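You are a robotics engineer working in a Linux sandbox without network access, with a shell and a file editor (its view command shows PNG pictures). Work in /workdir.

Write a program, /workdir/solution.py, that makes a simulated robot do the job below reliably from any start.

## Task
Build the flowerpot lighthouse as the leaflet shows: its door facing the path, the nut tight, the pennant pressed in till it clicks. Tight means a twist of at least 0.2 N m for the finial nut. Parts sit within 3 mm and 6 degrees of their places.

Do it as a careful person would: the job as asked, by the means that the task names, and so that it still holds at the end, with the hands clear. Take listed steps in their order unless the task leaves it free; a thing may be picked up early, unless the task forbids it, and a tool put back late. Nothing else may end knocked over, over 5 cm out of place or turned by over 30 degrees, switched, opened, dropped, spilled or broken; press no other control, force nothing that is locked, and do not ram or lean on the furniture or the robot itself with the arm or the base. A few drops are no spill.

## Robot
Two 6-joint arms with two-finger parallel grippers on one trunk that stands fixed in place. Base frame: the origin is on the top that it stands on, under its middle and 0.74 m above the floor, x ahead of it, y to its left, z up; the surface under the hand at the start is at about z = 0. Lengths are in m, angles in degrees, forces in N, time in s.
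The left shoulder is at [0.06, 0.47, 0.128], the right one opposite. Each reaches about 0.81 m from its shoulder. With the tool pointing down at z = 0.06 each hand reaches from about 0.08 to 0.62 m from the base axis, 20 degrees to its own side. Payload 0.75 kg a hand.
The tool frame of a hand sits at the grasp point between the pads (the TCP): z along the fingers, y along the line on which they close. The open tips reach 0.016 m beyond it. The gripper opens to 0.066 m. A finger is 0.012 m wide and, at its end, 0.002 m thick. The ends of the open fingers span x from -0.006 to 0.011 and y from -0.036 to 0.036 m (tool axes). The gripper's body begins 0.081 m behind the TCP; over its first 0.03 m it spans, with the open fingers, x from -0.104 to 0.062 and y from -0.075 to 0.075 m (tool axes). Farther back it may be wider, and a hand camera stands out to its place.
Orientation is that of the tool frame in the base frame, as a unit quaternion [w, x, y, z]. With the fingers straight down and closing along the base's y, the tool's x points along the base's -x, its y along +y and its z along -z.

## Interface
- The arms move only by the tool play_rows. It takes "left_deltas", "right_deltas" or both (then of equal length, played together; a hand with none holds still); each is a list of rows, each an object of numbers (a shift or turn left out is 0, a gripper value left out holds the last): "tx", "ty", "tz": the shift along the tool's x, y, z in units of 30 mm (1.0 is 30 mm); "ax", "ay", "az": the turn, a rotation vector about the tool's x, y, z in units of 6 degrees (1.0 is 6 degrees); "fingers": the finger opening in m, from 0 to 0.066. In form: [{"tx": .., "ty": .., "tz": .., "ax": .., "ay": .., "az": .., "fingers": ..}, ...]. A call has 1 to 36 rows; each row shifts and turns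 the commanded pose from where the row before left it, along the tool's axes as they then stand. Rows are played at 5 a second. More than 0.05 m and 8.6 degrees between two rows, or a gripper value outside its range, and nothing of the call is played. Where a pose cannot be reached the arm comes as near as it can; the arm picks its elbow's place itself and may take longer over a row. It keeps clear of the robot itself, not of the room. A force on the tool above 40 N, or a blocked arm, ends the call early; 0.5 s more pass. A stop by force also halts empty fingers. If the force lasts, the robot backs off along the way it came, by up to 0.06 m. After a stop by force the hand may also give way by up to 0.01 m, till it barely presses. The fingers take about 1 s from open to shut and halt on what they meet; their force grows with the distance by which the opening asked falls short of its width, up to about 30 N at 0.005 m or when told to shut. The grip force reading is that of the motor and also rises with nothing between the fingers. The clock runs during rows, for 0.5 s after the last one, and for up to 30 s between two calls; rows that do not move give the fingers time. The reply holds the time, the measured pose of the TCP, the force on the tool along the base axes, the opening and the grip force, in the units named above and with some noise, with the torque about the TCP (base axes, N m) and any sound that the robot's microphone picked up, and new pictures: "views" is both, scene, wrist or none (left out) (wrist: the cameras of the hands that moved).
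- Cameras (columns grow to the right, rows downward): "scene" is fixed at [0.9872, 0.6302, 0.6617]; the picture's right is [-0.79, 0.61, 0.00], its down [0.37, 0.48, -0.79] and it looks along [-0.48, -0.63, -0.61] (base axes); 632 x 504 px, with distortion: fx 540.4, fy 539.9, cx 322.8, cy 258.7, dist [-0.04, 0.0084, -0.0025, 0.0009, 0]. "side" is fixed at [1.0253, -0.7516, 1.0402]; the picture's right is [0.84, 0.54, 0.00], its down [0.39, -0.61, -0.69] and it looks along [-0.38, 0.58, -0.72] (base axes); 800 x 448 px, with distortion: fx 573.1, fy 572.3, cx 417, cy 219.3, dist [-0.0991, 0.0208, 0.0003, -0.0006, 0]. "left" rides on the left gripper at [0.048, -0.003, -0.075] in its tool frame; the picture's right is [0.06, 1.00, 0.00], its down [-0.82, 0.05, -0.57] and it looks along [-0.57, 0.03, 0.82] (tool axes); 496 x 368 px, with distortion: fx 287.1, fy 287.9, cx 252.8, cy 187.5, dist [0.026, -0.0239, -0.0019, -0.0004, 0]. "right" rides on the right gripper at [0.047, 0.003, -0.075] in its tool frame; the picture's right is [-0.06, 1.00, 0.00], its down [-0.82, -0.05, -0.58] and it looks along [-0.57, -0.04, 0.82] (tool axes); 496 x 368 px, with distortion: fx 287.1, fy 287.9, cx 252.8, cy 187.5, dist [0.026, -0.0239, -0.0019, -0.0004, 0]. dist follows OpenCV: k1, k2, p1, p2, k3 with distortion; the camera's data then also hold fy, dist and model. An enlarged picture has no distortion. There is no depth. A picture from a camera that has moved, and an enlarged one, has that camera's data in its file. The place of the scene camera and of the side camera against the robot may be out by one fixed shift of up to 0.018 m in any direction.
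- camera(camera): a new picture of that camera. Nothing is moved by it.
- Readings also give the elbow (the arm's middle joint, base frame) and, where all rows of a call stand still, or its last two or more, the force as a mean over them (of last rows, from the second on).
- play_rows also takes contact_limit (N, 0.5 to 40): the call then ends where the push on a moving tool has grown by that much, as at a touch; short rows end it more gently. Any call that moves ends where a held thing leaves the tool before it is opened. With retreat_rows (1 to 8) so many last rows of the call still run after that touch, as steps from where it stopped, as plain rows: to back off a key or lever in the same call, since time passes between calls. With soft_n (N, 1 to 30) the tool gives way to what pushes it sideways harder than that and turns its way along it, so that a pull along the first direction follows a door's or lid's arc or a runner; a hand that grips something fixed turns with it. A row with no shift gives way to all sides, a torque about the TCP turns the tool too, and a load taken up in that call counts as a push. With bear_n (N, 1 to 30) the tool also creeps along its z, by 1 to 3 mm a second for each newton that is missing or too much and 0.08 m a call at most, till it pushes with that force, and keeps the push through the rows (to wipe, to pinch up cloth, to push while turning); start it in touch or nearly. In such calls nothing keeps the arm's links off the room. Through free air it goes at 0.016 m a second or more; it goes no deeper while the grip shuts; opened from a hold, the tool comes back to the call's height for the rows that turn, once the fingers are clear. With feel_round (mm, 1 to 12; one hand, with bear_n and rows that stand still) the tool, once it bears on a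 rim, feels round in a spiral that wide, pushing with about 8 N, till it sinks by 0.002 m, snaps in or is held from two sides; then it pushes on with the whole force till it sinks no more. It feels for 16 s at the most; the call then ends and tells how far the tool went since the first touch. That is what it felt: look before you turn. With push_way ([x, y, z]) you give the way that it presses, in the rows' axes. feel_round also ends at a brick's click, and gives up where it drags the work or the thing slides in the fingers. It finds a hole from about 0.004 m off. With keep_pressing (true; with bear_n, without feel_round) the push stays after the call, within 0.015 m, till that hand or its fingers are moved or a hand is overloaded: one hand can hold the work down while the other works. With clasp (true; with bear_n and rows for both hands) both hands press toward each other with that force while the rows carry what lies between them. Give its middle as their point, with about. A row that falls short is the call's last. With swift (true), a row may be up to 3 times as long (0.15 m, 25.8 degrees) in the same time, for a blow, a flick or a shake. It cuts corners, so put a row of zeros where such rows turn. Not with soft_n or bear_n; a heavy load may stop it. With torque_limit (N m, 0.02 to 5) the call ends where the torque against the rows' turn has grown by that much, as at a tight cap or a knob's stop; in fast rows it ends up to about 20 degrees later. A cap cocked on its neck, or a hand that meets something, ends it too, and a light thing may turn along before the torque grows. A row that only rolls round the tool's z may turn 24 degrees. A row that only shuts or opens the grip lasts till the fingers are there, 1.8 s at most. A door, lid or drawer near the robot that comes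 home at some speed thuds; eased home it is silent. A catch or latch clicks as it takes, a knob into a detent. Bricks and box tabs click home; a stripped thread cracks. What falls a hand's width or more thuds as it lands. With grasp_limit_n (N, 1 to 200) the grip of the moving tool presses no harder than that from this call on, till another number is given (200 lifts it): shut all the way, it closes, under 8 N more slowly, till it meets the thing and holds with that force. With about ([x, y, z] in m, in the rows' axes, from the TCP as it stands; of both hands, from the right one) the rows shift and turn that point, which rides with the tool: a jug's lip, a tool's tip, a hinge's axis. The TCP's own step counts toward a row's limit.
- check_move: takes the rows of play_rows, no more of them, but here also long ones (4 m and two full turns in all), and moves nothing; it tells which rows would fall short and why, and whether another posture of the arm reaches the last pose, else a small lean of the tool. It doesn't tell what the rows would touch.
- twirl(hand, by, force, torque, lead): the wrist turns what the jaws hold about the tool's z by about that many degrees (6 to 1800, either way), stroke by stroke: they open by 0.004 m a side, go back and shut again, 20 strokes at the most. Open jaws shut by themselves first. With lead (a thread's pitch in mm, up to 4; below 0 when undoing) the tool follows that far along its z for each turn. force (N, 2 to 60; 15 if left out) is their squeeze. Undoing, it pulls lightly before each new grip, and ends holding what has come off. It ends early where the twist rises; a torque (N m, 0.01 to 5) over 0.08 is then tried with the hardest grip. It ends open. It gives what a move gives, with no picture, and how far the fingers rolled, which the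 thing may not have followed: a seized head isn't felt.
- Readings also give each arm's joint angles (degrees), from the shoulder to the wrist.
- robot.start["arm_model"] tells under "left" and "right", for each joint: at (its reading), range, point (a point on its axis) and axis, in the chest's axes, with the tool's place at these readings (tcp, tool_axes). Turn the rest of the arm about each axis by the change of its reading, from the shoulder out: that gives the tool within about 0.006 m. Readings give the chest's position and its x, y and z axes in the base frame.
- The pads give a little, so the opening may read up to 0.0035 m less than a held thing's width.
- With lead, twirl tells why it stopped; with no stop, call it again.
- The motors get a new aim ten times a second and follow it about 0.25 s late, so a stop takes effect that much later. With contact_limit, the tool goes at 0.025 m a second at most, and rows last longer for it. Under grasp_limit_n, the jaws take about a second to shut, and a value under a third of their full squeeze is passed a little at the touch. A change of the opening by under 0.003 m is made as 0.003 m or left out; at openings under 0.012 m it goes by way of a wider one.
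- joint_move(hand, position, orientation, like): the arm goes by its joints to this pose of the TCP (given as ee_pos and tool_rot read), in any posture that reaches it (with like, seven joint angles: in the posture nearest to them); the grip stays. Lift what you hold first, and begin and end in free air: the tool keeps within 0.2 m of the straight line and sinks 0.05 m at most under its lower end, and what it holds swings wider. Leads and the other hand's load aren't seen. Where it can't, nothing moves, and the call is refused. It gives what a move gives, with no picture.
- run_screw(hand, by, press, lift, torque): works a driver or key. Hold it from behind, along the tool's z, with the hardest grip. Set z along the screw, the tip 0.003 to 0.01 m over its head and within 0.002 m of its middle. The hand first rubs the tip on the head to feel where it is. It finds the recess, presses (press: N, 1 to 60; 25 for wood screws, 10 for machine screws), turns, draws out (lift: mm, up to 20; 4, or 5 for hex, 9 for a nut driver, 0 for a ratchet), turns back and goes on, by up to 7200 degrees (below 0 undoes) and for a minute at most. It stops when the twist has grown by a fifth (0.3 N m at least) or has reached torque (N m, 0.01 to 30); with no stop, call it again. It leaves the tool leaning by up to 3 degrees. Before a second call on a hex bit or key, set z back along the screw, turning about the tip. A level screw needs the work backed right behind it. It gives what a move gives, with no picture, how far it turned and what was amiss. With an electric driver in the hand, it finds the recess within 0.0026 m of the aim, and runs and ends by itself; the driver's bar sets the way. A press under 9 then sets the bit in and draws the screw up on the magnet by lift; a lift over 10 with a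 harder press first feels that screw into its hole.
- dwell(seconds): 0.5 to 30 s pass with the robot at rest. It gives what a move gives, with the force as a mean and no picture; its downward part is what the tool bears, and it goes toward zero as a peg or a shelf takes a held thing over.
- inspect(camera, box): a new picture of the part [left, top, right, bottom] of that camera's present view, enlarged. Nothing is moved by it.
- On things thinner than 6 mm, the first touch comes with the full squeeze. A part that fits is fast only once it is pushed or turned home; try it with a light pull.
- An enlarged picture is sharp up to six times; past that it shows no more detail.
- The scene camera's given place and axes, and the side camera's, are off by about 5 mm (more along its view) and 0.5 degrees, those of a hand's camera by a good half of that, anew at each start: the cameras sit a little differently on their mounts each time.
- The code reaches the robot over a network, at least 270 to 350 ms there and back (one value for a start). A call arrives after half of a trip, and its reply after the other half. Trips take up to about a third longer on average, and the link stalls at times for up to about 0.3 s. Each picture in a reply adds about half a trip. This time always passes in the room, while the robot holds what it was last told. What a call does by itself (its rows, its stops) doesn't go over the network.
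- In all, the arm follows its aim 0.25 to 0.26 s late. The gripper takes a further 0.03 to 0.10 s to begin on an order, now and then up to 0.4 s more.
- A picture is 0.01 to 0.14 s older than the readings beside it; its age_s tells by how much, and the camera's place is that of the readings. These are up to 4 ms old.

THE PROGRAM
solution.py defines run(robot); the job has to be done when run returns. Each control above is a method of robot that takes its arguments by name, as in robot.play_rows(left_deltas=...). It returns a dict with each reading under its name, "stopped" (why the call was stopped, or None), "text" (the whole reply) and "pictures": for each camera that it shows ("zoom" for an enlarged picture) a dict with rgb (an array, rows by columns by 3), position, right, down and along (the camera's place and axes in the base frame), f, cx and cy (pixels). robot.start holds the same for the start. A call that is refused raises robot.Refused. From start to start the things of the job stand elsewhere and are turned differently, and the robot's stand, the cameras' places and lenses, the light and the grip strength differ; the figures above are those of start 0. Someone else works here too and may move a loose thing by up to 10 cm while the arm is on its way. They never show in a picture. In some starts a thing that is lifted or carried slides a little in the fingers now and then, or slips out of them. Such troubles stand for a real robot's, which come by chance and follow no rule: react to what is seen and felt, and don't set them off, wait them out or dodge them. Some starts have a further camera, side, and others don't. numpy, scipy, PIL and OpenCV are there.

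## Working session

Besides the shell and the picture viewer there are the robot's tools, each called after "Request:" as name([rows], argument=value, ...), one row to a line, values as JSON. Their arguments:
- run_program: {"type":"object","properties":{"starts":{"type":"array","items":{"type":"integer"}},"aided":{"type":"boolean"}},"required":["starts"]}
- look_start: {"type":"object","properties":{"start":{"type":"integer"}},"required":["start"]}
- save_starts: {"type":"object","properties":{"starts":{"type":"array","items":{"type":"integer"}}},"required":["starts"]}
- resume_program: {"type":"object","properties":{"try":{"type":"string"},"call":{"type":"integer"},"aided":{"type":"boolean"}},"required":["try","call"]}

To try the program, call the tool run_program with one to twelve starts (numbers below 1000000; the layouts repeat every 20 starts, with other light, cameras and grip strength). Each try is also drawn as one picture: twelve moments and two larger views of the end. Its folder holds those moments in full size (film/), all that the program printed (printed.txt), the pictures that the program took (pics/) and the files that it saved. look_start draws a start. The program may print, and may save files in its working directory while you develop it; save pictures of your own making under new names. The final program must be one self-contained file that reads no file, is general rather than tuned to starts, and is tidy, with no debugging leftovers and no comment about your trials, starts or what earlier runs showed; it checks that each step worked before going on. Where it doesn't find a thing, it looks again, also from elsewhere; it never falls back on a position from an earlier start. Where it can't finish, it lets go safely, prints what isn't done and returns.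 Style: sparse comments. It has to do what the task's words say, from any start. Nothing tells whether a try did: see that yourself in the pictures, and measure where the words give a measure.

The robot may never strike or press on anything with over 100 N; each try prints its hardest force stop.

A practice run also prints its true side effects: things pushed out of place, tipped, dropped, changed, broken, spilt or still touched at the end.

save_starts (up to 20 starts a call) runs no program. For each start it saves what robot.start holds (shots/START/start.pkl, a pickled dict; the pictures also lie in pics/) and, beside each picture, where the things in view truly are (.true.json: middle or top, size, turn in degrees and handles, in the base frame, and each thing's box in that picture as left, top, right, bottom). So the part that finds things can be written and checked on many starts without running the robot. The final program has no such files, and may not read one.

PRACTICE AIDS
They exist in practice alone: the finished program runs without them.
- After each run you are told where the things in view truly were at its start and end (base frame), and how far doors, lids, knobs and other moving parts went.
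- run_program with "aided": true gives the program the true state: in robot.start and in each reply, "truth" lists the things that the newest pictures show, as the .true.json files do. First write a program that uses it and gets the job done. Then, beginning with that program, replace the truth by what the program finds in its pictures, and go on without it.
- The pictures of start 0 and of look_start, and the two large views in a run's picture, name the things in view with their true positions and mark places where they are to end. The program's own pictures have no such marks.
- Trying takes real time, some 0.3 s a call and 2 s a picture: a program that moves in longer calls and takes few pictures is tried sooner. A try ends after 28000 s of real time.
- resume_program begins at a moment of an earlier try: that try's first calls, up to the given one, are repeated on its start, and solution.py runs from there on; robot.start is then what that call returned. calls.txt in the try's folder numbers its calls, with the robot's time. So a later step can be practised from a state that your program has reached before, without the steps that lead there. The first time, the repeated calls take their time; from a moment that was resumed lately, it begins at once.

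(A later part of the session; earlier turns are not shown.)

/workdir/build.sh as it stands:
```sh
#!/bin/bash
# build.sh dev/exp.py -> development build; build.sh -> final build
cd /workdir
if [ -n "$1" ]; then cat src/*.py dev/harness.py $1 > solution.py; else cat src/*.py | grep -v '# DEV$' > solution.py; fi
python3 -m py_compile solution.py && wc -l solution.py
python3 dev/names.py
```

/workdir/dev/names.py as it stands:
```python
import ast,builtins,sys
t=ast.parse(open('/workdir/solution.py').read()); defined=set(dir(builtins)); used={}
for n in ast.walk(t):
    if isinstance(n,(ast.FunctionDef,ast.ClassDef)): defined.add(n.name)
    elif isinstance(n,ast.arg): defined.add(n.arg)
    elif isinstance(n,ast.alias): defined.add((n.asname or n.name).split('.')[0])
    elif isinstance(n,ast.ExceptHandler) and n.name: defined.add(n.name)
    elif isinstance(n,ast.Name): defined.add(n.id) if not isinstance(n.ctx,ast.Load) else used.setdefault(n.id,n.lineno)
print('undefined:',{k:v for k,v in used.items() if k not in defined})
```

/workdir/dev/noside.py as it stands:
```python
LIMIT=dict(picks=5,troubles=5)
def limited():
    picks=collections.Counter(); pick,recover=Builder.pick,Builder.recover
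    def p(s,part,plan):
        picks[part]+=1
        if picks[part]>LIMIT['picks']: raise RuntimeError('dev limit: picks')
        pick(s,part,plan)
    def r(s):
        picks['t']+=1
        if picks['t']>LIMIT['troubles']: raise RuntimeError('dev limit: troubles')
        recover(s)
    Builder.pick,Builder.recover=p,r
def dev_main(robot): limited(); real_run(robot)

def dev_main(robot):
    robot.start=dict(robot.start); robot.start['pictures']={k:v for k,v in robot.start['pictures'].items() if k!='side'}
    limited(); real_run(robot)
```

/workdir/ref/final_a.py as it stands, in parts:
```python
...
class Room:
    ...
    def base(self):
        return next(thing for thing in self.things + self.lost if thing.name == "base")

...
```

Request:
run_program(starts=[3000,3001,3002,3003,3004,3005,3006,3007,3008,3009], aided=false)

```text
start 3000: the program ran to its end; ended at 2180 s after 1127 calls; force stops 0; side effects: none; picture: runs/048_start3000/film.png
truly, at the start (base frame, m): lighthouse base middle [0.569, -0.017, 0.116], turned -70.0 degrees; large tower pot middle [0.428, -0.25, 0.04], turned 90.0 degrees; medium tower pot middle [0.531, -0.262, 0.036], turned 8.0 degrees; small tower pot middle [0.548, -0.362, 0.032], turned -71.0 degrees; wooden spacer middle [0.616, -0.378, 0.028], turned 159.0 degrees; wooden spacer middle [0.632, -0.295, 0.028], turned 141.0 degrees; gallery saucer middle [0.371, 0.213, 0.016], turned 2.0 degrees; lamp bead middle [0.32, 0.311, 0.011], turned -57.0 degrees; lantern tube middle [0.51, 0.137, 0.021], turned 67.0 degrees; lantern roof middle [0.441, 0.399, 0.015], turned 105.0 degrees; toy hut middle [0.624, 0.353, 0.029], turned 61.0 degrees; toy tree middle [0.559, 0.32, 0.04], turned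 108.0 degrees; finial nut middle [0.655, 0.174, 0.017], turned -60.0 degrees; blue pennant middle [0.529, 0.393, 0.013], turned 47.0 degrees; leaflet middle [0.2, -0.083, 0.133], turned 98.0 degrees; ware board middle [0.5, 0.27, 0.012], turned 90.0 degrees
truly, at the end (base frame, m): lighthouse base middle [0.44, 0.004, 0.116], turned -139.0 degrees; large tower pot middle [0.441, 0.003, 0.055], turned -137.0 degrees; medium tower pot middle [0.441, 0.004, 0.102], turned 174.0 degrees; small tower pot middle [0.44, 0.004, 0.149], turned 38.0 degrees; wooden spacer middle [0.44, 0.004, 0.148], turned -162.0 degrees; wooden spacer middle [0.44, 0.004, 0.105], turned 166.0 degrees; gallery saucer middle [0.441, 0.003, 0.179], turned -163.0 degrees; lamp bead middle [0.441, 0.004, 0.188], turned 149.0 degrees; lantern tube middle [0.44, 0.003, 0.193], turned 45.0 degrees; lantern roof middle [0.441, 0.004, 0.213], turned -78.0 degrees; toy hut middle [0.379, -0.034, 0.044], turned 41.0 degrees; toy tree middle [0.481, 0.064, 0.043], turned 70.0 degrees; finial nut middle [0.44, 0.004, 0.236], turned -67.0 degrees; blue pennant middle [0.431, -0.004, 0.262], turned -139.0 degrees; tea towel middle [0.317, 0.554, 0.018], its own corners [[0.324, 0.54, 0.001], [0.37, 0.646, 0.005], [0.362, 0.639, 0.014], [0.209, 0.478, 0.001]], 30% lying open; ware board middle [0.503, -0.305, 0.005], turned 90.0 degrees

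start 3001: the program ran to its end; ended at 1944 s after 1035 calls; force stops 0; side effects: none; picture: runs/048_start3001/film.png
truly, at the start (base frame, m): lighthouse base middle [0.525, -0.007, 0.116], turned -57.0 degrees; large tower pot middle [0.435, -0.274, 0.04], turned 127.0 degrees; medium tower pot middle [0.458, -0.401, 0.036], turned -43.0 degrees; small tower pot middle [0.627, -0.3, 0.032], turned -77.0 degrees; wooden spacer middle [0.56, -0.397, 0.028], turned 104.0 degrees; wooden spacer middle [0.553, -0.243, 0.028], turned 75.0 degrees; gallery saucer middle [0.404, 0.279, 0.016], turned -108.0 degrees; lamp bead middle [0.344, 0.389, 0.011], turned 81.0 degrees; lantern tube middle [0.528, 0.194, 0.025], turned -41.0 degrees; lantern roof middle [0.485, 0.266, 0.019], turned -65.0 degrees; toy hut middle [0.614, 0.199, 0.029], turned -87.0 degrees; toy tree middle [0.543, 0.384, 0.04], turned 112.0 degrees; finial nut middle [0.463, 0.379, 0.022], turned 162.0 degrees; blue pennant middle [0.621, 0.33, 0.013], turned 160.0 degrees; leaflet middle [0.187, -0.047, 0.133], turned 94.0 degrees; ware board middle [0.5, 0.27, 0.012], turned 90.0 degrees
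truly, at the end (base frame, m): lighthouse base middle [0.434, 0.012, 0.116], turned -140.0 degrees; large tower pot middle [0.434, 0.012, 0.055], turned -140.0 degrees; medium tower pot middle [0.435, 0.012, 0.102], turned -128.0 degrees; small tower pot middle [0.434, 0.012, 0.149], turned -51.0 degrees; wooden spacer middle [0.435, 0.012, 0.148], turned -119.0 degrees; wooden spacer middle [0.435, 0.013, 0.105], turned -178.0 degrees; gallery saucer middle [0.434, 0.012, 0.179], turned 88.0 degrees; lamp bead middle [0.434, 0.012, 0.188], turned 91.0 degrees; lantern tube middle [0.434, 0.012, 0.193], turned -149.0 degrees; lantern roof middle [0.434, 0.012, 0.213], turned 139.0 degrees; toy hut middle [0.372, -0.024, 0.044], turned -140.0 degrees; toy tree middle [0.476, 0.072, 0.043], turned 65.0 degrees; finial nut middle [0.434, 0.012, 0.236], turned -112.0 degrees; blue pennant middle [0.425, 0.004, 0.262], turned -139.0 degrees; tea towel middle [0.317, 0.554, 0.018], its own corners [[0.324, 0.54, 0.001], [0.37, 0.646, 0.005], [0.362, 0.639, 0.014], [0.209, 0.478, 0.001]], 30% lying open; ware board middle [0.501, -0.297, 0.005], turned 91.0 degrees
the large is not where it should be

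start 3002: the program ran to its end; ended at 1945 s after 1019 calls; force stops 0; side effects: none; picture: runs/048_start3002/film.png
truly, at the start (base frame, m): lighthouse base middle [0.547, 0.014, 0.116], turned 5.0 degrees; large tower pot middle [0.496, -0.204, 0.04], turned 82.0 degrees; medium tower pot middle [0.477, -0.336, 0.036], turned 105.0 degrees; small tower pot middle [0.58, -0.367, 0.032], turned 25.0 degrees; wooden spacer middle [0.725, -0.323, 0.009], turned -95.0 degrees; wooden spacer middle [0.574, -0.284, 0.028], turned 175.0 degrees; gallery saucer middle [0.402, 0.394, 0.014], turned 115.0 degrees; lamp bead middle [0.431, 0.285, 0.02], turned -76.0 degrees; lantern tube middle [0.494, 0.132, 0.021], turned -70.0 degrees; lantern roof middle [0.503, 0.297, 0.019], turned 96.0 degrees; toy hut middle [0.662, 0.16, 0.029], turned 125.0 degrees; toy tree middle [0.582, 0.392, 0.04], turned -158.0 degrees; finial nut middle [0.555, 0.166, 0.022], turned 148.0 degrees; blue pennant middle [0.605, 0.241, 0.013], turned -4.0 degrees; leaflet middle [0.258, 0.001, 0.133], turned 91.0 degrees; ware board middle [0.563, -0.269, 0.005], turned 82.0 degrees
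truly, at the end (base frame, m): lighthouse base middle [0.471, 0.017, 0.116], turned 7.0 degrees; large tower pot middle [0.471, 0.017, 0.055], turned 4.0 degrees; medium tower pot middle [0.471, 0.017, 0.102], turned -146.0 degrees; small tower pot middle [0.471, 0.017, 0.149], turned 126.0 degrees; wooden spacer middle [0.471, 0.017, 0.105], turned 138.0 degrees; wooden spacer middle [0.471, 0.017, 0.148], turned -88.0 degrees; gallery saucer middle [0.471, 0.017, 0.179], turned -73.0 degrees; lamp bead middle [0.471, 0.016, 0.188], turned 130.0 degrees; lantern tube middle [0.472, 0.018, 0.193], turned -85.0 degrees; lantern roof middle [0.472, 0.017, 0.213], turned -58.0 degrees; toy hut middle [0.543, 0.013, 0.044], turned 6.0 degrees; toy tree middle [0.404, -0.009, 0.043], turned 146.0 degrees; finial nut middle [0.471, 0.017, 0.236], turned 98.0 degrees; blue pennant middle [0.483, 0.018, 0.262], turned 6.0 degrees; tea towel middle [0.367, 0.554, 0.018], its own corners [[0.374, 0.54, 0.001], [0.42, 0.646, 0.005], [0.412, 0.639, 0.014], [0.259, 0.478, 0.001]], 30% lying open; ware board middle [0.544, 0.272, 0.012], turned 93.0 degrees

start 3003: the program ran to its end; ended at 1947 s after 1019 calls; force stops 0; side effects: none; picture: runs/048_start3003/film.png
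truly, at the start (base frame, m): lighthouse base middle [0.543, -0.099, 0.116], turned -62.0 degrees; large tower pot middle [0.425, -0.315, 0.04], turned 90.0 degrees; medium tower pot middle [0.538, -0.282, 0.036], turned -1.0 degrees; small tower pot middle [0.543, -0.497, 0.031], turned 104.0 degrees; wooden spacer middle [0.618, -0.513, 0.009], turned 2.0 degrees; wooden spacer middle [0.6, -0.31, 0.028], turned -152.0 degrees; gallery saucer middle [0.341, 0.191, 0.012], turned -76.0 degrees; lamp bead middle [0.401, 0.096, 0.02], turned 67.0 degrees; lantern tube middle [0.606, 0.301, 0.022], turned -2.0 degrees; lantern roof middle [0.425, 0.179, 0.019], turned -55.0 degrees; toy hut middle [0.675, 0.109, 0.016], turned -173.0 degrees; toy tree middle [0.46, 0.072, 0.04], turned 166.0 degrees; finial nut middle [0.629, 0.205, 0.022], turned -160.0 degrees; blue pennant middle [0.537, 0.307, 0.005], turned 43.0 degrees; leaflet middle [0.186, -0.093, 0.133], turned 96.0 degrees; ware board middle [0.498, 0.172, 0.012], turned 89.0 degrees
truly, at the end (base frame, m): lighthouse base middle [0.422, -0.033, 0.116], turned -9.0 degrees; large tower pot middle [0.423, -0.033, 0.055], turned -9.0 degrees; medium tower pot middle [0.422, -0.033, 0.102], turned -86.0 degrees; small tower pot middle [0.422, -0.033, 0.149], turned -132.0 degrees; wooden spacer middle [0.423, -0.033, 0.148], turned 25.0 degrees; wooden spacer middle [0.422, -0.033, 0.105], turned -169.0 degrees; gallery saucer middle [0.422, -0.033, 0.179], turned -94.0 degrees; lamp bead middle [0.422, -0.032, 0.188], turned 134.0 degrees; lantern tube middle [0.423, -0.033, 0.193], turned -140.0 degrees; lantern roof middle [0.422, -0.033, 0.213], turned 20.0 degrees; toy hut middle [0.49, -0.056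, 0.044], turned 171.0 degrees; toy tree middle [0.35, -0.039, 0.043], turned 138.0 degrees; finial nut middle [0.422, -0.033, 0.236], turned -134.0 degrees; blue pennant middle [0.434, -0.035, 0.262], turned -10.0 degrees; tea towel middle [0.317, 0.454, 0.018], its own corners [[0.324, 0.44, 0.001], [0.37, 0.546, 0.005], [0.362, 0.539, 0.014], [0.209, 0.378, 0.001]], 30% lying open; ware board middle [0.5, -0.37, 0.005], turned 90.0 degrees

start 3004: the program ran to its end; ended at 2047 s after 1049 calls; force stops 0; side effects: none; picture: runs/048_start3004/film.png
truly, at the start (base frame, m): lighthouse base middle [0.553, -0.099, 0.116], turned 168.0 degrees; large tower pot middle [0.423, -0.32, 0.04], turned 87.0 degrees; medium tower pot middle [0.533, -0.288, 0.036], turned -165.0 degrees; small tower pot middle [0.633, -0.472, 0.032], turned 118.0 degrees; wooden spacer middle [0.609, -0.322, 0.028], turned -162.0 degrees; wooden spacer middle [0.517, -0.446, 0.028], turned -162.0 degrees; gallery saucer middle [0.362, 0.178, 0.016], turned 158.0 degrees; lamp bead middle [0.345, 0.282, 0.011], turned 87.0 degrees; lantern tube middle [0.604, 0.034, 0.021], turned -116.0 degrees; lantern roof middle [0.54, 0.164, 0.019], turned -160.0 degrees; toy hut middle [0.603, 0.303, 0.025], turned -134.0 degrees; toy tree middle [0.608, 0.128, 0.04], turned -25.0 degrees; finial nut middle [0.472, 0.288, 0.022], turned -12.0 degrees; blue pennant middle [0.474, 0.203, 0.013], turned 85.0 degrees; leaflet middle [0.188, -0.051, 0.133], turned 88.0 degrees; ware board middle [0.496, 0.176, 0.012], turned 85.0 degrees
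truly, at the end (base frame, m): lighthouse base middle [0.432, -0.03, 0.116], turned 163.0 degrees; large tower pot middle [0.432, -0.03, 0.055], turned 164.0 degrees; medium tower pot middle [0.432, -0.031, 0.102], turned -66.0 degrees; small tower pot middle [0.432, -0.031, 0.149], turned 123.0 degrees; wooden spacer middle [0.432, -0.03, 0.105], turned 141.0 degrees; wooden spacer middle [0.432, -0.031, 0.148], turned -33.0 degrees; gallery saucer middle [0.432, -0.03, 0.179], turned -6.0 degrees; lamp bead middle [0.432, -0.031, 0.188], turned -14.0 degrees; lantern tube middle [0.434, -0.031, 0.193], turned -153.0 degrees; lantern roof middle [0.433, -0.03, 0.213], turned 80.0 degrees; toy hut middle [0.368, 0.002, 0.044], turned 163.0 degrees; toy tree middle [0.505, -0.033, 0.043], turned 167.0 degrees; finial nut middle [0.432, -0.03, 0.236], turned 78.0 degrees; blue pennant middle [0.421, -0.027, 0.262], turned 162.0 degrees; tea towel middle [0.317, 0.454, 0.018], its own corners [[0.324, 0.44, 0.001], [0.37, 0.546, 0.005], [0.362, 0.539, 0.014], [0.209, 0.378, 0.001]], 30% lying open; ware board middle [0.498, -0.389, 0.005], turned 92.0 degrees

start 3005: the program ran to its end; ended at 1957 s after 988 calls; force stops 0; side effects: none; picture: runs/048_start3005/film.png
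truly, at the start (base frame, m): lighthouse base middle [0.51, 0.0, 0.116], turned 90.0 degrees; large tower pot middle [0.459, -0.175, 0.04], turned 113.0 degrees; medium tower pot middle [0.473, -0.376, 0.036], turned -50.0 degrees; small tower pot middle [0.644, -0.289, 0.031], turned -107.0 degrees; wooden spacer middle [0.619, -0.391, 0.028], turned 176.0 degrees; wooden spacer middle [0.558, -0.38, 0.028], turned 9.0 degrees; gallery saucer middle [0.372, 0.292, 0.016], turned -106.0 degrees; lamp bead middle [0.365, 0.379, 0.02], turned 104.0 degrees; lantern tube middle [0.541, 0.206, 0.025], turned 30.0 degrees; lantern roof middle [0.653, 0.27, 0.014], turned 55.0 degrees; toy hut middle [0.607, 0.36, 0.029], turned 37.0 degrees; toy tree middle [0.518, 0.326, 0.04], turned -48.0 degrees; finial nut middle [0.435, 0.419, 0.012], turned 173.0 degrees; blue pennant middle [0.453, 0.142, 0.01], turned 6.0 degrees; leaflet middle [0.212, -0.042, 0.133], turned 85.0 degrees; ware board middle [0.5, 0.27, 0.012], turned 90.0 degrees
truly, at the end (base frame, m): lighthouse base middle [0.451, 0.015, 0.116], turned -170.0 degrees; large tower pot middle [0.451, 0.016, 0.055], turned -171.0 degrees; medium tower pot middle [0.451, 0.015, 0.102], turned 88.0 degrees; small tower pot middle [0.451, 0.015, 0.149], turned -82.0 degrees; wooden spacer middle [0.451, 0.016, 0.105], turned -56.0 degrees; wooden spacer middle [0.451, 0.015, 0.148], turned 150.0 degrees; gallery saucer middle [0.451, 0.015, 0.179], turned -20.0 degrees; lamp bead middle [0.451, 0.015, 0.188], turned -175.0 degrees; lantern tube middle [0.45, 0.016, 0.193], turned 72.0 degrees; lantern roof middle [0.451, 0.015, 0.213], turned -7.0 degrees; toy hut middle [0.38, 0.015, 0.044], turned 10.0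 degrees; toy tree middle [0.517, 0.045, 0.043], turned -91.0 degrees; finial nut middle [0.451, 0.015, 0.236], turned 20.0 degrees; blue pennant middle [0.44, 0.013, 0.262], turned -168.0 degrees; tea towel middle [0.317, 0.554, 0.018], its own corners [[0.324, 0.54, 0.001], [0.37, 0.646, 0.005], [0.362, 0.639, 0.014], [0.209, 0.478, 0.001]], 30% lying open; ware board middle [0.496, -0.279, 0.005], turned 85.0 degrees

start 3006: the program ran to its end; ended at 2047 s after 1103 calls; force stops 0; side effects: none; picture: runs/048_start3006/film.png
truly, at the start (base frame, m): lighthouse base middle [0.552, -0.008, 0.116], turned 18.0 degrees; large tower pot middle [0.423, -0.211, 0.04], turned 87.0 degrees; medium tower pot middle [0.454, -0.348, 0.036], turned 74.0 degrees; small tower pot middle [0.638, -0.373, 0.03], turned -116.0 degrees; wooden spacer middle [0.578, -0.22, 0.028], turned 61.0 degrees; wooden spacer middle [0.515, -0.185, 0.028], turned -9.0 degrees; gallery saucer middle [0.345, 0.364, 0.012], turned -100.0 degrees; lamp bead middle [0.33, 0.268, 0.011], turned 31.0 degrees; lantern tube middle [0.645, 0.31, 0.025], turned 153.0 degrees; lantern roof middle [0.486, 0.173, 0.015], turned -109.0 degrees; toy hut middle [0.638, 0.227, 0.029], turned 173.0 degrees; toy tree middle [0.431, 0.319, 0.04], turned 164.0 degrees; finial nut middle [0.58, 0.21, 0.022], turned 110.0 degrees; blue pennant middle [0.604, 0.409, 0.013], turned 83.0 degrees; leaflet middle [0.216, -0.002, 0.133], turned 86.0 degrees; ware board middle [0.509, 0.304, 0.012], turned 94.0 degrees
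truly, at the end (base frame, m): lighthouse base middle [0.447, 0.018, 0.116], turned 63.0 degrees; large tower pot middle [0.447, 0.018, 0.055], turned 64.0 degrees; medium tower pot middle [0.447, 0.018, 0.102], turned -174.0 degrees; small tower pot middle [0.447, 0.018, 0.149], turned -120.0 degrees; wooden spacer middle [0.447, 0.018, 0.148], turned 77.0 degrees; wooden spacer middle [0.446, 0.017, 0.105], turned -93.0 degrees; gallery saucer middle [0.447, 0.018, 0.179], turned -60.0 degrees; lamp bead middle [0.447, 0.018, 0.188], turned 105.0 degrees; lantern tube middle [0.447, 0.018, 0.193], turned 65.0 degrees; lantern roof middle [0.447, 0.018, 0.213], turned -136.0 degrees; toy hut middle [0.49, 0.076, 0.044], turned 63.0 degrees; toy tree middle [0.432, -0.053, 0.043], turned 51.0 degrees; finial nut middle [0.447, 0.018, 0.236], turned 93.0 degrees; blue pennant middle [0.452, 0.028, 0.262], turned 64.0 degrees; tea towel middle [0.317, 0.554, 0.018], its own corners [[0.324, 0.54, 0.001], [0.37, 0.646, 0.005], [0.362, 0.639, 0.014], [0.209, 0.478, 0.001]], 30% lying open; ware board middle [0.509, 0.304, 0.012], turned 94.0 degrees
the left arm stopped: stopped in row 12 (left hand): the held thing left the tool; the commanded pose is now the measured one

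start 3007: the program ran to its end; ended at 1948 s after 999 calls; force stops 0; side effects: none; picture: runs/048_start3007/film.png
truly, at the start (base frame, m): lighthouse base middle [0.477, -0.095, 0.116], turned 91.0 degrees; large tower pot middle [0.463, -0.284, 0.04], turned -180.0 degrees; medium tower pot middle [0.477, -0.437, 0.036], turned 163.0 degrees; small tower pot middle [0.582, -0.271, 0.032], turned 144.0 degrees; wooden spacer middle [0.569, -0.483, 0.028], turned 43.0 degrees; wooden spacer middle [0.55, -0.427, 0.028], turned -82.0 degrees; gallery saucer middle [0.392, 0.118, 0.016], turned -173.0 degrees; lamp bead middle [0.369, 0.275, 0.02], turned -163.0 degrees; lantern tube middle [0.643, 0.157, 0.022], turned 22.0 degrees; lantern roof middle [0.625, 0.039, 0.01], turned 102.0 degrees; toy hut middle [0.652, 0.231, 0.02], turned -170.0 degrees; toy tree middle [0.433, 0.186, 0.021], turned -130.0 degrees; finial nut middle [0.43, 0.329, 0.011], turned 6.0 degrees; blue pennant middle [0.584, 0.244, 0.013], turned -13.0 degrees; leaflet middle [0.212, -0.126, 0.133], turned 94.0 degrees; ware board middle [0.492, 0.18, 0.012], turned 93.0 degrees
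truly, at the end (base frame, m): lighthouse base middle [0.429, -0.025, 0.116], turned 175.0 degrees; large tower pot middle [0.429, -0.024, 0.055], turned 176.0 degrees; medium tower pot middle [0.429, -0.025, 0.102], turned -46.0 degrees; small tower pot middle [0.43, -0.025, 0.149], turned 168.0 degrees; wooden spacer middle [0.429, -0.024, 0.105], turned 89.0 degrees; wooden spacer middle [0.429, -0.025, 0.148], turned -37.0 degrees; gallery saucer middle [0.43, -0.025, 0.179], turned -106.0 degrees; lamp bead middle [0.429, -0.025, 0.188], turned -84.0 degrees; lantern tube middle [0.429, -0.025, 0.193], turned -39.0 degrees; lantern roof middle [0.429, -0.025, 0.213], turned 61.0 degrees; toy hut middle [0.359, -0.007, 0.044], turned 174.0 degrees; toy tree middle [0.5, -0.013, 0.043], turned 124.0 degrees; finial nut middle [0.429, -0.025, 0.236], turned -123.0 degrees; blue pennant middle [0.417, -0.024, 0.262], turned 175.0 degrees; tea towel middle [0.317, 0.454, 0.018], its own corners [[0.324, 0.44, 0.001], [0.37, 0.546, 0.005], [0.362, 0.539, 0.014], [0.209, 0.378, 0.001]], 30% lying open; ware board middle [0.507, -0.374, 0.005], turned 89.0 degrees

start 3008: the program ran to its end; ended at 1837 s after 982 calls; force stops 0; side effects: none; picture: runs/048_start3008/film.png
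truly, at the start (base frame, m): lighthouse base middle [0.487, -0.095, 0.116], turned 86.0 degrees; large tower pot middle [0.438, -0.27, 0.04], turned 168.0 degrees; medium tower pot middle [0.464, -0.505, 0.033], turned -166.0 degrees; small tower pot middle [0.584, -0.321, 0.032], turned -126.0 degrees; wooden spacer middle [0.613, -0.395, 0.028], turned -120.0 degrees; wooden spacer middle [0.668, -0.266, 0.009], turned 104.0 degrees; gallery saucer middle [0.361, 0.257, 0.015], turned -75.0 degrees; lamp bead middle [0.385, 0.165, 0.02], turned -143.0 degrees; lantern tube middle [0.566, 0.054, 0.025], turned 124.0 degrees; lantern roof middle [0.616, 0.273, 0.019], turned -75.0 degrees; toy hut middle [0.441, 0.12, 0.029], turned -160.0 degrees; toy tree middle [0.639, 0.038, 0.031], turned -54.0 degrees; finial nut middle [0.615, 0.119, 0.022], turned 143.0 degrees; blue pennant middle [0.452, 0.225, 0.013], turned -110.0 degrees; leaflet middle [0.219, -0.006, 0.133], turned 90.0 degrees; ware board middle [0.503, 0.174, 0.012], turned 88.0 degrees
truly, at the end (base frame, m): lighthouse base middle [0.438, -0.044, 0.116], turned 172.0 degrees; large tower pot middle [0.438, -0.045, 0.055], turned 171.0 degrees; medium tower pot middle [0.438, -0.045, 0.102], turned -18.0 degrees; small tower pot middle [0.438, -0.045, 0.149], turned -130.0 degrees; wooden spacer middle [0.437, -0.044, 0.148], turned -103.0 degrees; wooden spacer middle [0.438, -0.044, 0.105], turned -26.0 degrees; gallery saucer middle [0.437, -0.045, 0.179], turned -116.0 degrees; lamp bead middle [0.438, -0.045, 0.188], turned -67.0 degrees; lantern tube middle [0.438, -0.044, 0.193], turned 97.0 degrees; lantern roof middle [0.437, -0.044, 0.213], turned -71.0 degrees; toy hut middle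 [0.369, -0.022, 0.044], turned 172.0 degrees; toy tree middle [0.509, -0.037, 0.043], turned -87.0 degrees; finial nut middle [0.438, -0.044, 0.236], turned -159.0 degrees; blue pennant middle [0.426, -0.042, 0.262], turned 171.0 degrees; tea towel middle [0.317, 0.454, 0.018], its own corners [[0.324, 0.44, 0.001], [0.37, 0.546, 0.005], [0.362, 0.539, 0.014], [0.209, 0.378, 0.001]], 30% lying open; ware board middle [0.51, -0.364, 0.005], turned 94.0 degrees
the hut is not where it should be
the left arm stopped: stopped in row 10 (left hand): the held thing left the tool; the commanded pose is now the measured one

start 3009: the program ran to its end; ended at 1976 s after 1081 calls; force stops 0; side effects: none; picture: runs/048_start3009/film.png
truly, at the start (base frame, m): lighthouse base middle [0.528, -0.109, 0.116], turned 96.0 degrees; large tower pot middle [0.437, -0.315, 0.04], turned 86.0 degrees; medium tower pot middle [0.475, -0.474, 0.036], turned -49.0 degrees; small tower pot middle [0.621, -0.441, 0.032], turned -137.0 degrees; wooden spacer middle [0.477, -0.39, 0.028], turned -28.0 degrees; wooden spacer middle [0.647, -0.279, 0.028], turned 91.0 degrees; gallery saucer middle [0.385, 0.103, 0.016], turned 88.0 degrees; lamp bead middle [0.379, 0.269, 0.02], turned -156.0 degrees; lantern tube middle [0.657, 0.069, 0.021], turned -132.0 degrees; lantern roof middle [0.559, 0.105, 0.019], turned -4.0 degrees; toy hut middle [0.599, 0.228, 0.029], turned -86.0 degrees; toy tree middle [0.514, 0.296, 0.031], turned 159.0 degrees; finial nut middle [0.444, 0.287, 0.022], turned -60.0 degrees; blue pennant middle [0.483, 0.065, 0.013], turned 104.0 degrees; leaflet middle [0.181, -0.089, 0.133], turned 88.0 degrees; ware board middle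 [0.5, 0.17, 0.012], turned 90.0 degrees
truly, at the end (base frame, m): lighthouse base middle [0.403, -0.061, 0.116], turned 157.0 degrees; large tower pot middle [0.403, -0.06, 0.055], turned 156.0 degrees; medium tower pot middle [0.403, -0.061, 0.102], turned -33.0 degrees; small tower pot middle [0.404, -0.061, 0.149], turned -132.0 degrees; wooden spacer middle [0.403, -0.061, 0.148], turned 56.0 degrees; wooden spacer middle [0.403, -0.061, 0.105], turned 92.0 degrees; gallery saucer middle [0.403, -0.06, 0.179], turned 142.0 degrees; lamp bead middle [0.403, -0.061, 0.188], turned 42.0 degrees; lantern tube middle [0.403, -0.061, 0.193], turned -174.0 degrees; lantern roof middle [0.403, -0.06, 0.213], turned -70.0 degrees; toy hut middle [0.343, -0.023, 0.044], turned 157.0 degrees; toy tree middle [0.475, -0.072, 0.043], turned 91.0 degrees; finial nut middle [0.403, -0.061, 0.236], turned 44.0 degrees; blue pennant middle [0.393, -0.056, 0.262], turned 156.0 degrees; tea towel middle [0.317, 0.454, 0.018], its own corners [[0.324, 0.44, 0.001], [0.37, 0.546, 0.005], [0.362, 0.539, 0.014], [0.209, 0.378, 0.001]], 30% lying open; ware board middle [0.508, -0.375, 0.005], turned 86.0 degrees
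the right arm stopped: stopped in row 14 (right hand): the held thing left the tool; the commanded pose is now the measured one
```

```bash
cd /workdir && ls runs/048_start3000 runs/048_start3000/film && for d in runs/048_*; do echo $d: $(cat $d/printed.txt | head -5); done; tail -4 runs/048_start3000/calls.txt | cut -c1-200; df -h /workdir | tail -1; du -sh runs
```

```text
runs/048_start3000:
calls.txt
film
film.png
pics
printed.txt
solution.py

runs/048_start3000/film:
00_0s.png
01_76s.png
02_137s.png
03_228s.png
04_353s.png
05_547s.png
06_756s.png
07_990s.png
08_1221s.png
09_1507s.png
10_1858s.png
11_2180s.png
runs/048_start3000:
runs/048_start3001: the large is not where it should be
runs/048_start3002:
runs/048_start3003:
runs/048_start3004:
runs/048_start3005:
runs/048_start3006: the left arm stopped: stopped in row 12 (left hand): the held thing left the tool; the commanded pose is now the measured one
runs/048_start3007:
runs/048_start3008: the hut is not where it should be the left arm stopped: stopped in row 10 (left hand): the held thing left the tool; the commanded pose is now the measured one
runs/048_start3009: the right arm stopped: stopped in row 14 (right hand): the held thing left the tool; the commanded pose is now the measured one
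1124 2171.4 s play_rows
1125 2179.1 s play_rows
1126 2179.4 s inspect
1127 2180.0 s inspect
/dev/vda        252G   25G   58G  30% /
22G	runs
```

View /workdir/runs/048_start3008/film.png

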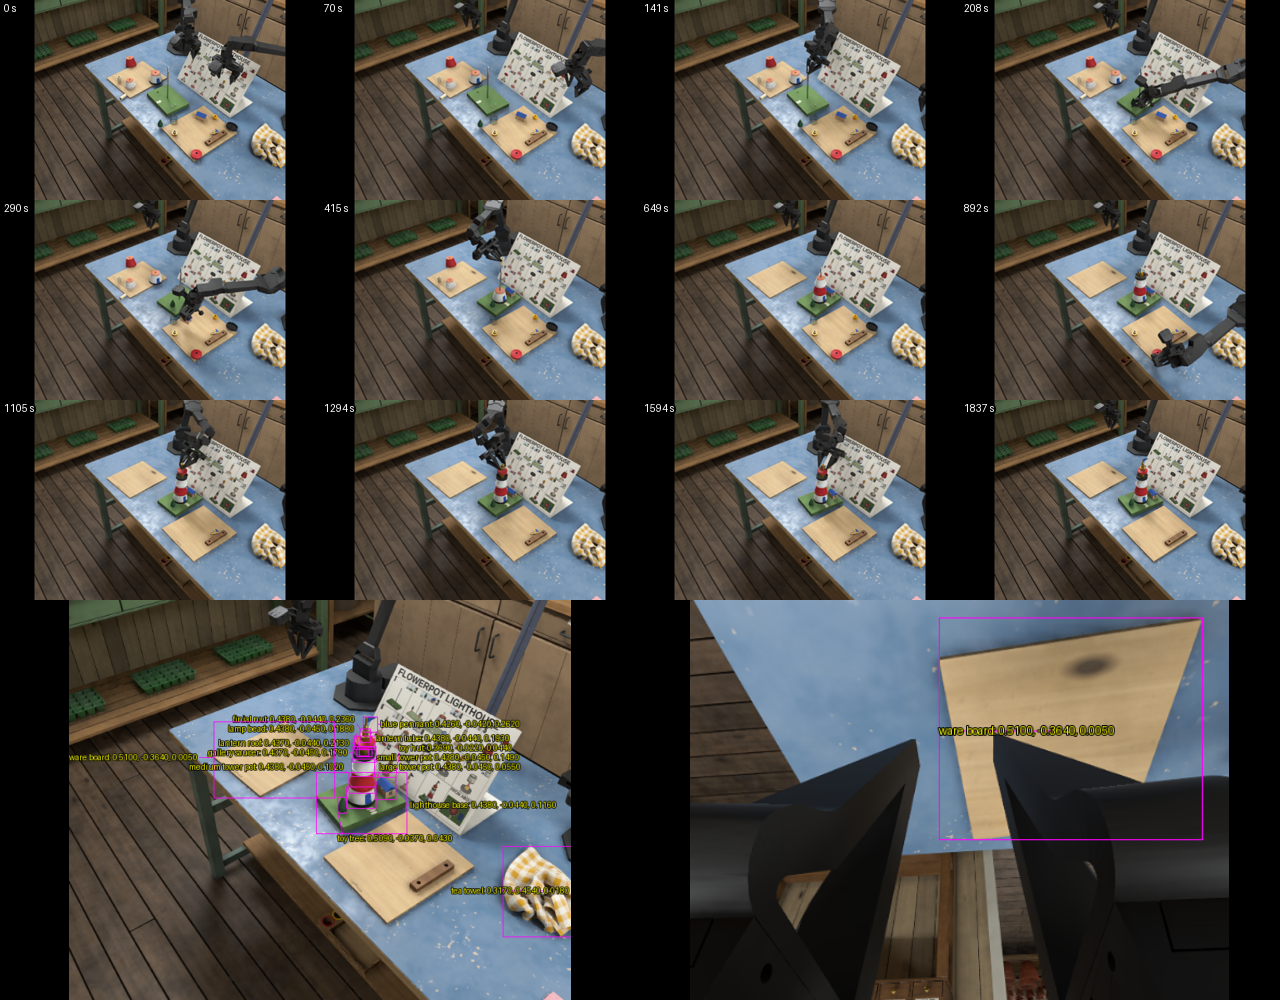

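```bash
cd /workdir && cat > dev/verify.py <<'EOF'
import sys,numpy as np
# line: start  base(x y yaw) large(x y z yaw) hut(x y z yaw) tree(x y z) pennant(x y z yaw) tube(x y z) nut(z)
w=lambda a,p=360:(a+p/2)%p-p/2
for l in sys.stdin:
    if not l.strip(): continue
    s,*v=l.split(); v=np.array(v,float); b=v[:2]; a=np.radians(v[2]); R=np.array([[np.cos(a),np.sin(a)],[-np.sin(a),np.cos(a)]])
    f=lambda p:R@(p-b)
    print(s,'large',f(v[3:5]).round(1),v[5],w(v[6]-v[2]),'| hut',(f(v[7:9])-(71,-12)).round(1),v[9],w(v[10]-v[2],180),'| tree',(f(v[11:13])-(-69.8,-18.2)).round(1),v[13],
      '| pennant',f(v[14:16]).round(1),v[16],w(v[17]-v[2]),'| tube',f(v[18:20]).round(1),v[20],'| nut',v[21])
EOF
python3 dev/verify.py <<'EOF'
3000 440 4 -139 441 3 55 -137 379 -34 44 41 481 64 43 431 -4 262 -139 440 3 193 236
3001 434 12 -140 434 12 55 -140 372 -24 44 -140 476 72 43 425 4 262 -139 434 12 193 236
3002 471 17 7 471 17 55 4 543 13 44 6 404 -9 43 483 18 262 6 472 18 193 236
3003 422 -33 -9 423 -33 55 -9 490 -56 44 171 350 -39 43 434 -35 262 -10 423 -33 193 236
3004 432 -30 163 432 -30 55 164 368 2 44 163 505 -33 43 421 -27 262 162 434 -31 193 236
3005 451 15 -170 451 16 55 -171 380 15 44 10 517 45 43 440 13 262 -168 450 16 193 236
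3006 447 18 63 447 18 55 64 490 76 44 63 432 -53 43 452 28 262 64 447 18 193 236
3007 429 -25 175 429 -24 55 176 359 -7 44 174 500 -13 43 417 -24 262 175 429 -25 193 236
3008 438 -44 172 438 -45 55 171 369 -22 44 172 509 -37 43 426 -42 262 171 438 -44 193 236
3009 403 -61 157 403 -60 55 156 343 -23 44 157 475 -72 43 393 -56 262 156 403 -61 193 236
EOF
```

```text
3000 large [-0.1  1.4] 55.0 2.0 | hut [-0.   0.7] 44.0 0.0 | tree [-0.5 -0.2] 43.0 | pennant [12.   0.1] 262.0 0.0 | tube [0.7 0.8] 193.0 | nut 236.0
3001 large [0. 0.] 55.0 0.0 | hut [-0.4 -0.3] 44.0 0.0 | tree [-0.9 -0.8] 43.0 | pennant [12.   0.3] 262.0 1.0 | tube [0. 0.] 193.0 | nut 236.0
3002 large [0. 0.] 55.0 -3.0 | hut [-0.  -0.7] 44.0 -1.0 | tree [0.1 0.6] 43.0 | pennant [12.  -0.5] 262.0 -1.0 | tube [1.1 0.9] 193.0 | nut 236.0
3003 large [1.  0.2] 55.0 0.0 | hut [-0.2 -0.1] 44.0 0.0 | tree [-0.4  1. ] 43.0 | pennant [12.2 -0.1] 262.0 -1.0 | tube [1.  0.2] 193.0 | nut 236.0
3004 large [0. 0.] 55.0 1.0 | hut [-0.4  0.1] 44.0 0.0 | tree [-0.9 -0.3] 43.0 | pennant [11.4  0.3] 262.0 -1.0 | tube [-2.2  0.4] 193.0 | nut 236.0
3005 large [-0.2 -1. ] 55.0 -1.0 | hut [-1.1 -0.3] 44.0 0.0 | tree [-0.4  0.1] 43.0 | pennant [11.2  0.1] 262.0 2.0 | tube [ 0.8 -1.2] 193.0 | nut 236.0
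3006 large [0. 0.] 55.0 1.0 | hut [0.2 0. ] 44.0 0.0 | tree [-0.3 -0.7] 43.0 | pennant [11.2  0.1] 262.0 1.0 | tube [0. 0.] 193.0 | nut 236.0
3007 large [ 0.1 -1. ] 55.0 1.0 | hut [0.3 0.2] 44.0 -1.0 | tree [0.1 0.1] 43.0 | pennant [12.  0.] 262.0 0.0 | tube [0. 0.] 193.0 | nut 236.0
3008 large [-0.1  1. ] 55.0 -1.0 | hut [ 0.4 -0.2] 44.0 0.0 | tree [0.5 1.4] 43.0 | pennant [12.2 -0.3] 262.0 -1.0 | tube [0. 0.] 193.0 | nut 236.0
3009 large [ 0.4 -0.9] 55.0 -1.0 | hut [-0.9  0.5] 44.0 0.0 | tree [-0.8  0.2] 43.0 | pennant [11.2 -0.7] 262.0 -1.0 | tube [0. 0.] 193.0 | nut 236.0
```

```bash
cd /workdir && for d in $(ls -d runs/0[34]* | sed 's/_start.*//' | sort -u); do f=$(ls -d ${d}_* | head -1); echo $d $(ls -d ${d}_* | wc -l) noside=$(grep -c "k!='side'" $f/solution.py); done; cat l.sh
```

```text
runs/030 10 noside=0
runs/032 12 noside=0
runs/033 1 noside=0
runs/034 1 noside=0
runs/035 1 noside=0
runs/036 10 noside=0
runs/037 10 noside=0
runs/039 10 noside=1
runs/040 1 noside=0
runs/041 1 noside=0
runs/042 10 noside=0
runs/043 1 noside=0
runs/044 1 noside=0
runs/045 10 noside=0
runs/046 10 noside=0
runs/047 8 noside=0
runs/048 10 noside=0
#!/bin/bash
# l.sh run [grep -v pattern] : compact log
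grep -v "checkp" /workdir/runs/$1*/log.txt | grep -v "${2:-observe}" | sed 's/array//g; s/[()]//g; s/  */ /g; s/\[ /[/g; s/ \]/]/g; s/\(\.[0-9][0-9]\)[0-9]\{4,\}/\1/g; s/\.,/,/g; s/\.0,/,/g' | cut -c1-${3:-170}
```

```bash
cd /workdir && for d in runs/039_*; do echo "== $d"; grep -a "TROUBLE\|Error\|ALARM\|find " $d/log.txt | sed 's/array//g; s/  */ /g' | cut -c1-210 | head -12; grep -a DONE $d/log.txt | tail -1 | cut -c1-80; done
```

```text
== runs/039_start100
[851 1898s] DONE pennant [-0.2 -1.1 -1.7] 0.2678421041342953 167.88078999122826
== runs/039_start103
[229 563s] ALARM large 0.29 0.8 106
[230 563s] find large 0.72 [ 422.5 -318.2 40.6] 0 was [ 420.6 -314.1 31.1] [(([ 425., -315., 40.]), 90.0, 0)]
[230 563s] ALARM medium 0.28 0.85 96
[231 563s] find medium 0.69 [ 530.3 -276.9 27. ] 0 was [ 534.2 -280.6 27.1] [(([ 538., -282., 36.]), -1.0, 0)]
[231 563s] ALARM spacer 0.39 0.84 83
[232 563s] find spacer 0.76 [ 593.2 -305.4 19. ] 0 was [ 595.3 -309. 19.1] [(([ 618., -513., 9.]), 2.0, 90), (([ 600., -310., 28.]), -152.0, 0)]
[332 764s] TROUBLE no hand can take the spacer ['persist', 'mount', 'move']
[337 787s] TROUBLE no hand can take the spacer ['persist', 'mount', 'move']
[341 801s] TROUBLE no hand can take the spacer ['persist', 'mount', 'move']
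[345 813s] TROUBLE no hand can take the spacer ['persist', 'mount', 'move']
[349 826s] TROUBLE no hand can take the spacer ['persist', 'mount', 'move']
[353 839s] TROUBLE no hand can take the spacer ['persist', 'mount', 'move']
[330 764s] DONE medium [-0.3  0.6 -0.7] 0.03003619677094745 -9.734460874597133
== runs/039_start105
[48 118s] ALARM large 0.32 0.7 174
[49 118s] find large 0.77 [ 465.2 -174.7 31. ] 0 was [ 468.4 -170.4 31.2] [(([ 459., -175., 40.]), 113.0, 0)]
[166 372s] TROUBLE the tree does not go in ['persist', 'mount', 'move', 'insert']
[185 416s] ALARM saucer 0.31 0.84 222
[186 416s] find saucer 0.84 [376.3 295.7 14.6] 0 was [379.2 294.8 14.8] [(([369., 293., 16.]), -106.0, 0)]
[186 416s] ALARM hut 0.22 0.84 253
[187 416s] find hut 0.78 [611.5 365.4 27.3] 0 was [614.8 363.5 27.8] [(([604., 362., 29.]), 37.0, 0)]
[187 416s] ALARM tree 0.08 0.44 92
[188 416s] find tree 0.76 [523.6 341.1 37.8] 22 was [527.3 328.9 35. ] [(([516., 338., 39.]), -42.0, 23)]
[188 416s] ALARM bead 0.36 0.85 122
[189 416s] find bead 0.82 [368.3 382.9 18.8] 0 was [371.5 382.2 19. ] [(([362., 380., 20.]), 105.0, 0)]
[189 416s] ALARM tube 0.39 0.7 266
[991 2165s] DONE pennant [0.2 0.9 0.6] 0.3369475548343028 -0.13696872289028666
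== runs/039_start109
[232 512s] ALARM spacer 0.12 0.63 104
[233 512s] find spacer 0.42 [ 491.2 -374.9 29.5] 28 was [ 477.1 -378. 35.1] [(([407., -47., 105.]), 113.0, 0), (([ 647., -279., 28.]), 91.0, 0)]
[234 512s] find spacer 0.55 [ 528.1 -467.8 14.6] 85 was [ 477.1 -378. 35.1] [(([407., -47., 105.]), 113.0, 0), (([ 647., -279., 28.]), 91.0, 0)]
[244 524s] find spacer 0.66 [ 644.3 -279.1 26.7] 0 was [ 477.1 -378. 35.1] [(([407., -47., 105.]), 113.0, 0), (([ 647., -279., 28.]), 91.0, 0)]
[524 1059s] TROUBLE the left arm stopped: stopped in row 4 (left hand): the held thing left the tool; the commanded pose is now the measured one ['persist', 'mount', 'move', 'insert', 'start_thread', 'swivel', 
[544 1106s] ALARM base 0.24 0.72 116
[545 1106s] find base 0.79 [399.9 -54.2 115. ] 0 was [404.7 -45.3 116.2] [(([403., -55., 116.]), -179.0, 0)]
[944 2086s] DONE pennant [-0.  -0.1  0.9] 0.4768529668135383 -2.7556095389034723
== runs/039_start112
[264 594s] ALARM spacer 0.02 0.3 138
[265 594s] find spacer 0.33 [ 578.8 -256.5 17.2] 87 was [ 593.1 -245.8 26.9] [(([447., -33., 105.]), -49.0, 0), (([ 655., -256., 28.]), -60.0, 0)]
[266 594s] find spacer 0.79 [ 651.7 -252.2 26.7] 0 was [ 593.1 -245.8 26.9] [(([447., -33., 105.]), -49.0, 0), (([ 655., -256., 28.]), -60.0, 0)]
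[721 1642s] find pennant 0.06 [361.3 433.6 11.1] 107 was [361.3 433.6 11.1] [(([608., 296., 8.]), -64.0, 79)]
[722 1642s] find pennant 0.34 [391.2 344.6 29.2] 9 was [361.3 433.6 11.1] [(([608., 296., 8.]), -64.0, 79)]
[731 1654s] find pennant 0.73 [612.7 287.6 15.7] 78 was [361.3 433.6 11.1] [(([608., 296., 8.]), -64.0, 79)]
[863 1942s] DONE pennant [0.3 0.  1.2] 0.6581019229204673 -0.753299946771146
== runs/039_start113
[225 503s] TROUBLE the large does not go in ['persist', 'mount', 'move', 'insert']
[229 512s] TROUBLE no clear way for the right arm ['persist', 'r', 'recover', 'give_back', 'set_down', 'travel', 'route']
[340 707s] TROUBLE the large does not go in ['persist', 'mount', 'move', 'insert']
[465 926s] TROUBLE the large does not go in ['persist', 'mount', 'move', 'insert']
[585 1138s] TROUBLE the large does not go in ['persist', 'mount', 'move', 'insert']
[589 1145s] TROUBLE no clear way for the right arm ['persist', 'r', 'recover', 'give_back', 'set_down', 'travel', 'route']
 if picks['t']>LIMIT['troubles']: raise RuntimeError('dev limit: troubles')
RuntimeError: dev limit: troubles
[134 346s] DONE hut [ 0.4 -0.5  0.2] 0.5158990767490415 179.79602149501602
== runs/039_start115
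[294 677s] TROUBLE no hand can take the spacer ['persist', 'mount', 'move']
[299 703s] TROUBLE no hand can take the spacer ['persist', 'mount', 'move']
[303 721s] TROUBLE no hand can take the spacer ['persist', 'mount', 'move']
[307 739s] TROUBLE no hand can take the spacer ['persist', 'mount', 'move']
[311 757s] TROUBLE no hand can take the spacer ['persist', 'mount', 'move']
[315 775s] TROUBLE no hand can take the spacer ['persist', 'mount', 'move']
 if picks['t']>LIMIT['troubles']: raise RuntimeError('dev limit: troubles')
RuntimeError: dev limit: troubles
[292 677s] DONE medium [ 1.1 -1.2  0.8] 0.969803904652374 -40.05611584732643
== runs/039_start116
[256 564s] ALARM spacer 0.01 0.96 96
[257 564s] find spacer 0.12 [ 594.9 -188. 27. ] 0 was [ 594.9 -188. 27. ] [(([447., 51., 105.]), 0.0, 0), (([ 457., -401., 19.]), 100.0, 0)]
[258 564s] find spacer 0.53 [ 645.2 -249.3 21.1] 36 was [ 594.9 -188. 27. ] [(([447., 51., 105.]), 0.0, 0), (([ 457., -401., 19.]), 100.0, 0)]
[270 576s] find spacer 0.69 [ 458.9 -399. 19. ] 0 was [ 594.9 -188. 27. ] [(([447., 51., 105.]), 0.0, 0), (([ 457., -401., 19.]), 100.0, 0)]
[853 1837s] DONE pennant [-0.8 -0.2  1.4] 0.8376923344599799 -0.9687501179141251
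== runs/039_start117
[46 119s] ALARM bead 0.38 0.83 89
[47 119s] find bead 0.67 [356.4 420.1 11. ] 0 was [347.2 429.8 4.3] [(([349., 428., 11.]), -43.0, 0)]
[48 119s] ALARM saucer 0.36 0.86 37
[49 119s] find saucer 0.73 [361.1 362.7 6.8] 0 was [362.2 359.3 6.8] [(([365., 358., 16.]), 73.0, 0)]
[113 278s] TROUBLE the left arm stopped: stopped in row 7 (left hand): the held thing left the tool; the commanded pose is now the measured one ['persist', 'mount', 'move', 'insert', 'travel', 'follow', 'play']
[122 291s] find hut 0.21 [556.3 307.4 146.3] 7 was [556.3 307.4 146.3] [(([561., 384., 25.]), 143.0, 89)]
[123 291s] find hut 0.73 [554.8 392.8 13.5] 88 was [556.3 307.4 146.3] [(([561., 384., 25.]), 143.0, 89)]
[123 291s] TROUBLE no hand can take the hut ['persist', 'mount', 'move']
[127 326s] TROUBLE no hand can take the hut ['persist', 'mount', 'move']
[131 358s] TROUBLE no hand can take the hut ['persist', 'mount', 'move']
[135 393s] TROUBLE no hand can take the hut ['persist', 'mount', 'move']
[139 425s] TROUBLE no hand can take the hut ['persist', 'mount', 'move']
[99 242s] DONE tree [-0.6  0.4 -0. ] 0.4629534455928895 -159.5440846959776
== runs/039_start119
[12 42s] TROUBLE no clear way for the right arm ['persist', 'survey', 'park', 'travel', 'route']
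[65 162s] find tree 0.44 [773.8 403.5 13.9] 70 was [773.8 403.5 13.9] [(([664., 241., 40.]), 80.0, 0)]
[66 162s] find tree 0.47 [773.8 403.5 13.9] 70 was [773.8 403.5 13.9] [(([664., 241., 40.]), 80.0, 0)]
[77 162s] find tree 0.47 [773.8 403.5 13.9] 70 was [773.8 403.5 13.9] [(([664., 241., 40.]), 80.0, 0)]
[79 194s] find tree 0.47 [773.8 403.5 13.9] 70 was [773.8 403.5 13.9] [(([664., 241., 40.]), 80.0, 0)]
[81 203s] find tree 0.43 [777.9 379. 35.6] 30 was [773.8 403.5 13.9] [(([664., 241., 40.]), 80.0, 0)]
[83 212s] find tree 0.44 [773.8 403.5 13.9] 70 was [773.8 403.5 13.9] [(([664., 241., 40.]), 80.0, 0)]
[86 225s] find tree 0.74 [664.4 240.1 38.7] 0 was [773.8 403.5 13.9] [(([664., 241., 40.]), 80.0, 0)]
[875 2014s] DONE pennant [-0.8 -0.4  1.9] 0.693047282905882 -1.9264933553696435
```

```bash
cd /workdir && cmp solution.py ref/final_a.py && echo "solution.py = validated final" ; ls runs | tail -3; diff <(sed -n '1,/DEV harness/p' runs/039_start103/solution.py) <(cat src/*.py) | grep -c '^[<>]'; cp -r src ref/src_a; ./build.sh dev/noside.py
```

```text
solution.py = validated final
048_start3007
048_start3008
048_start3009
189
2457 solution.py
undefined: {}
```

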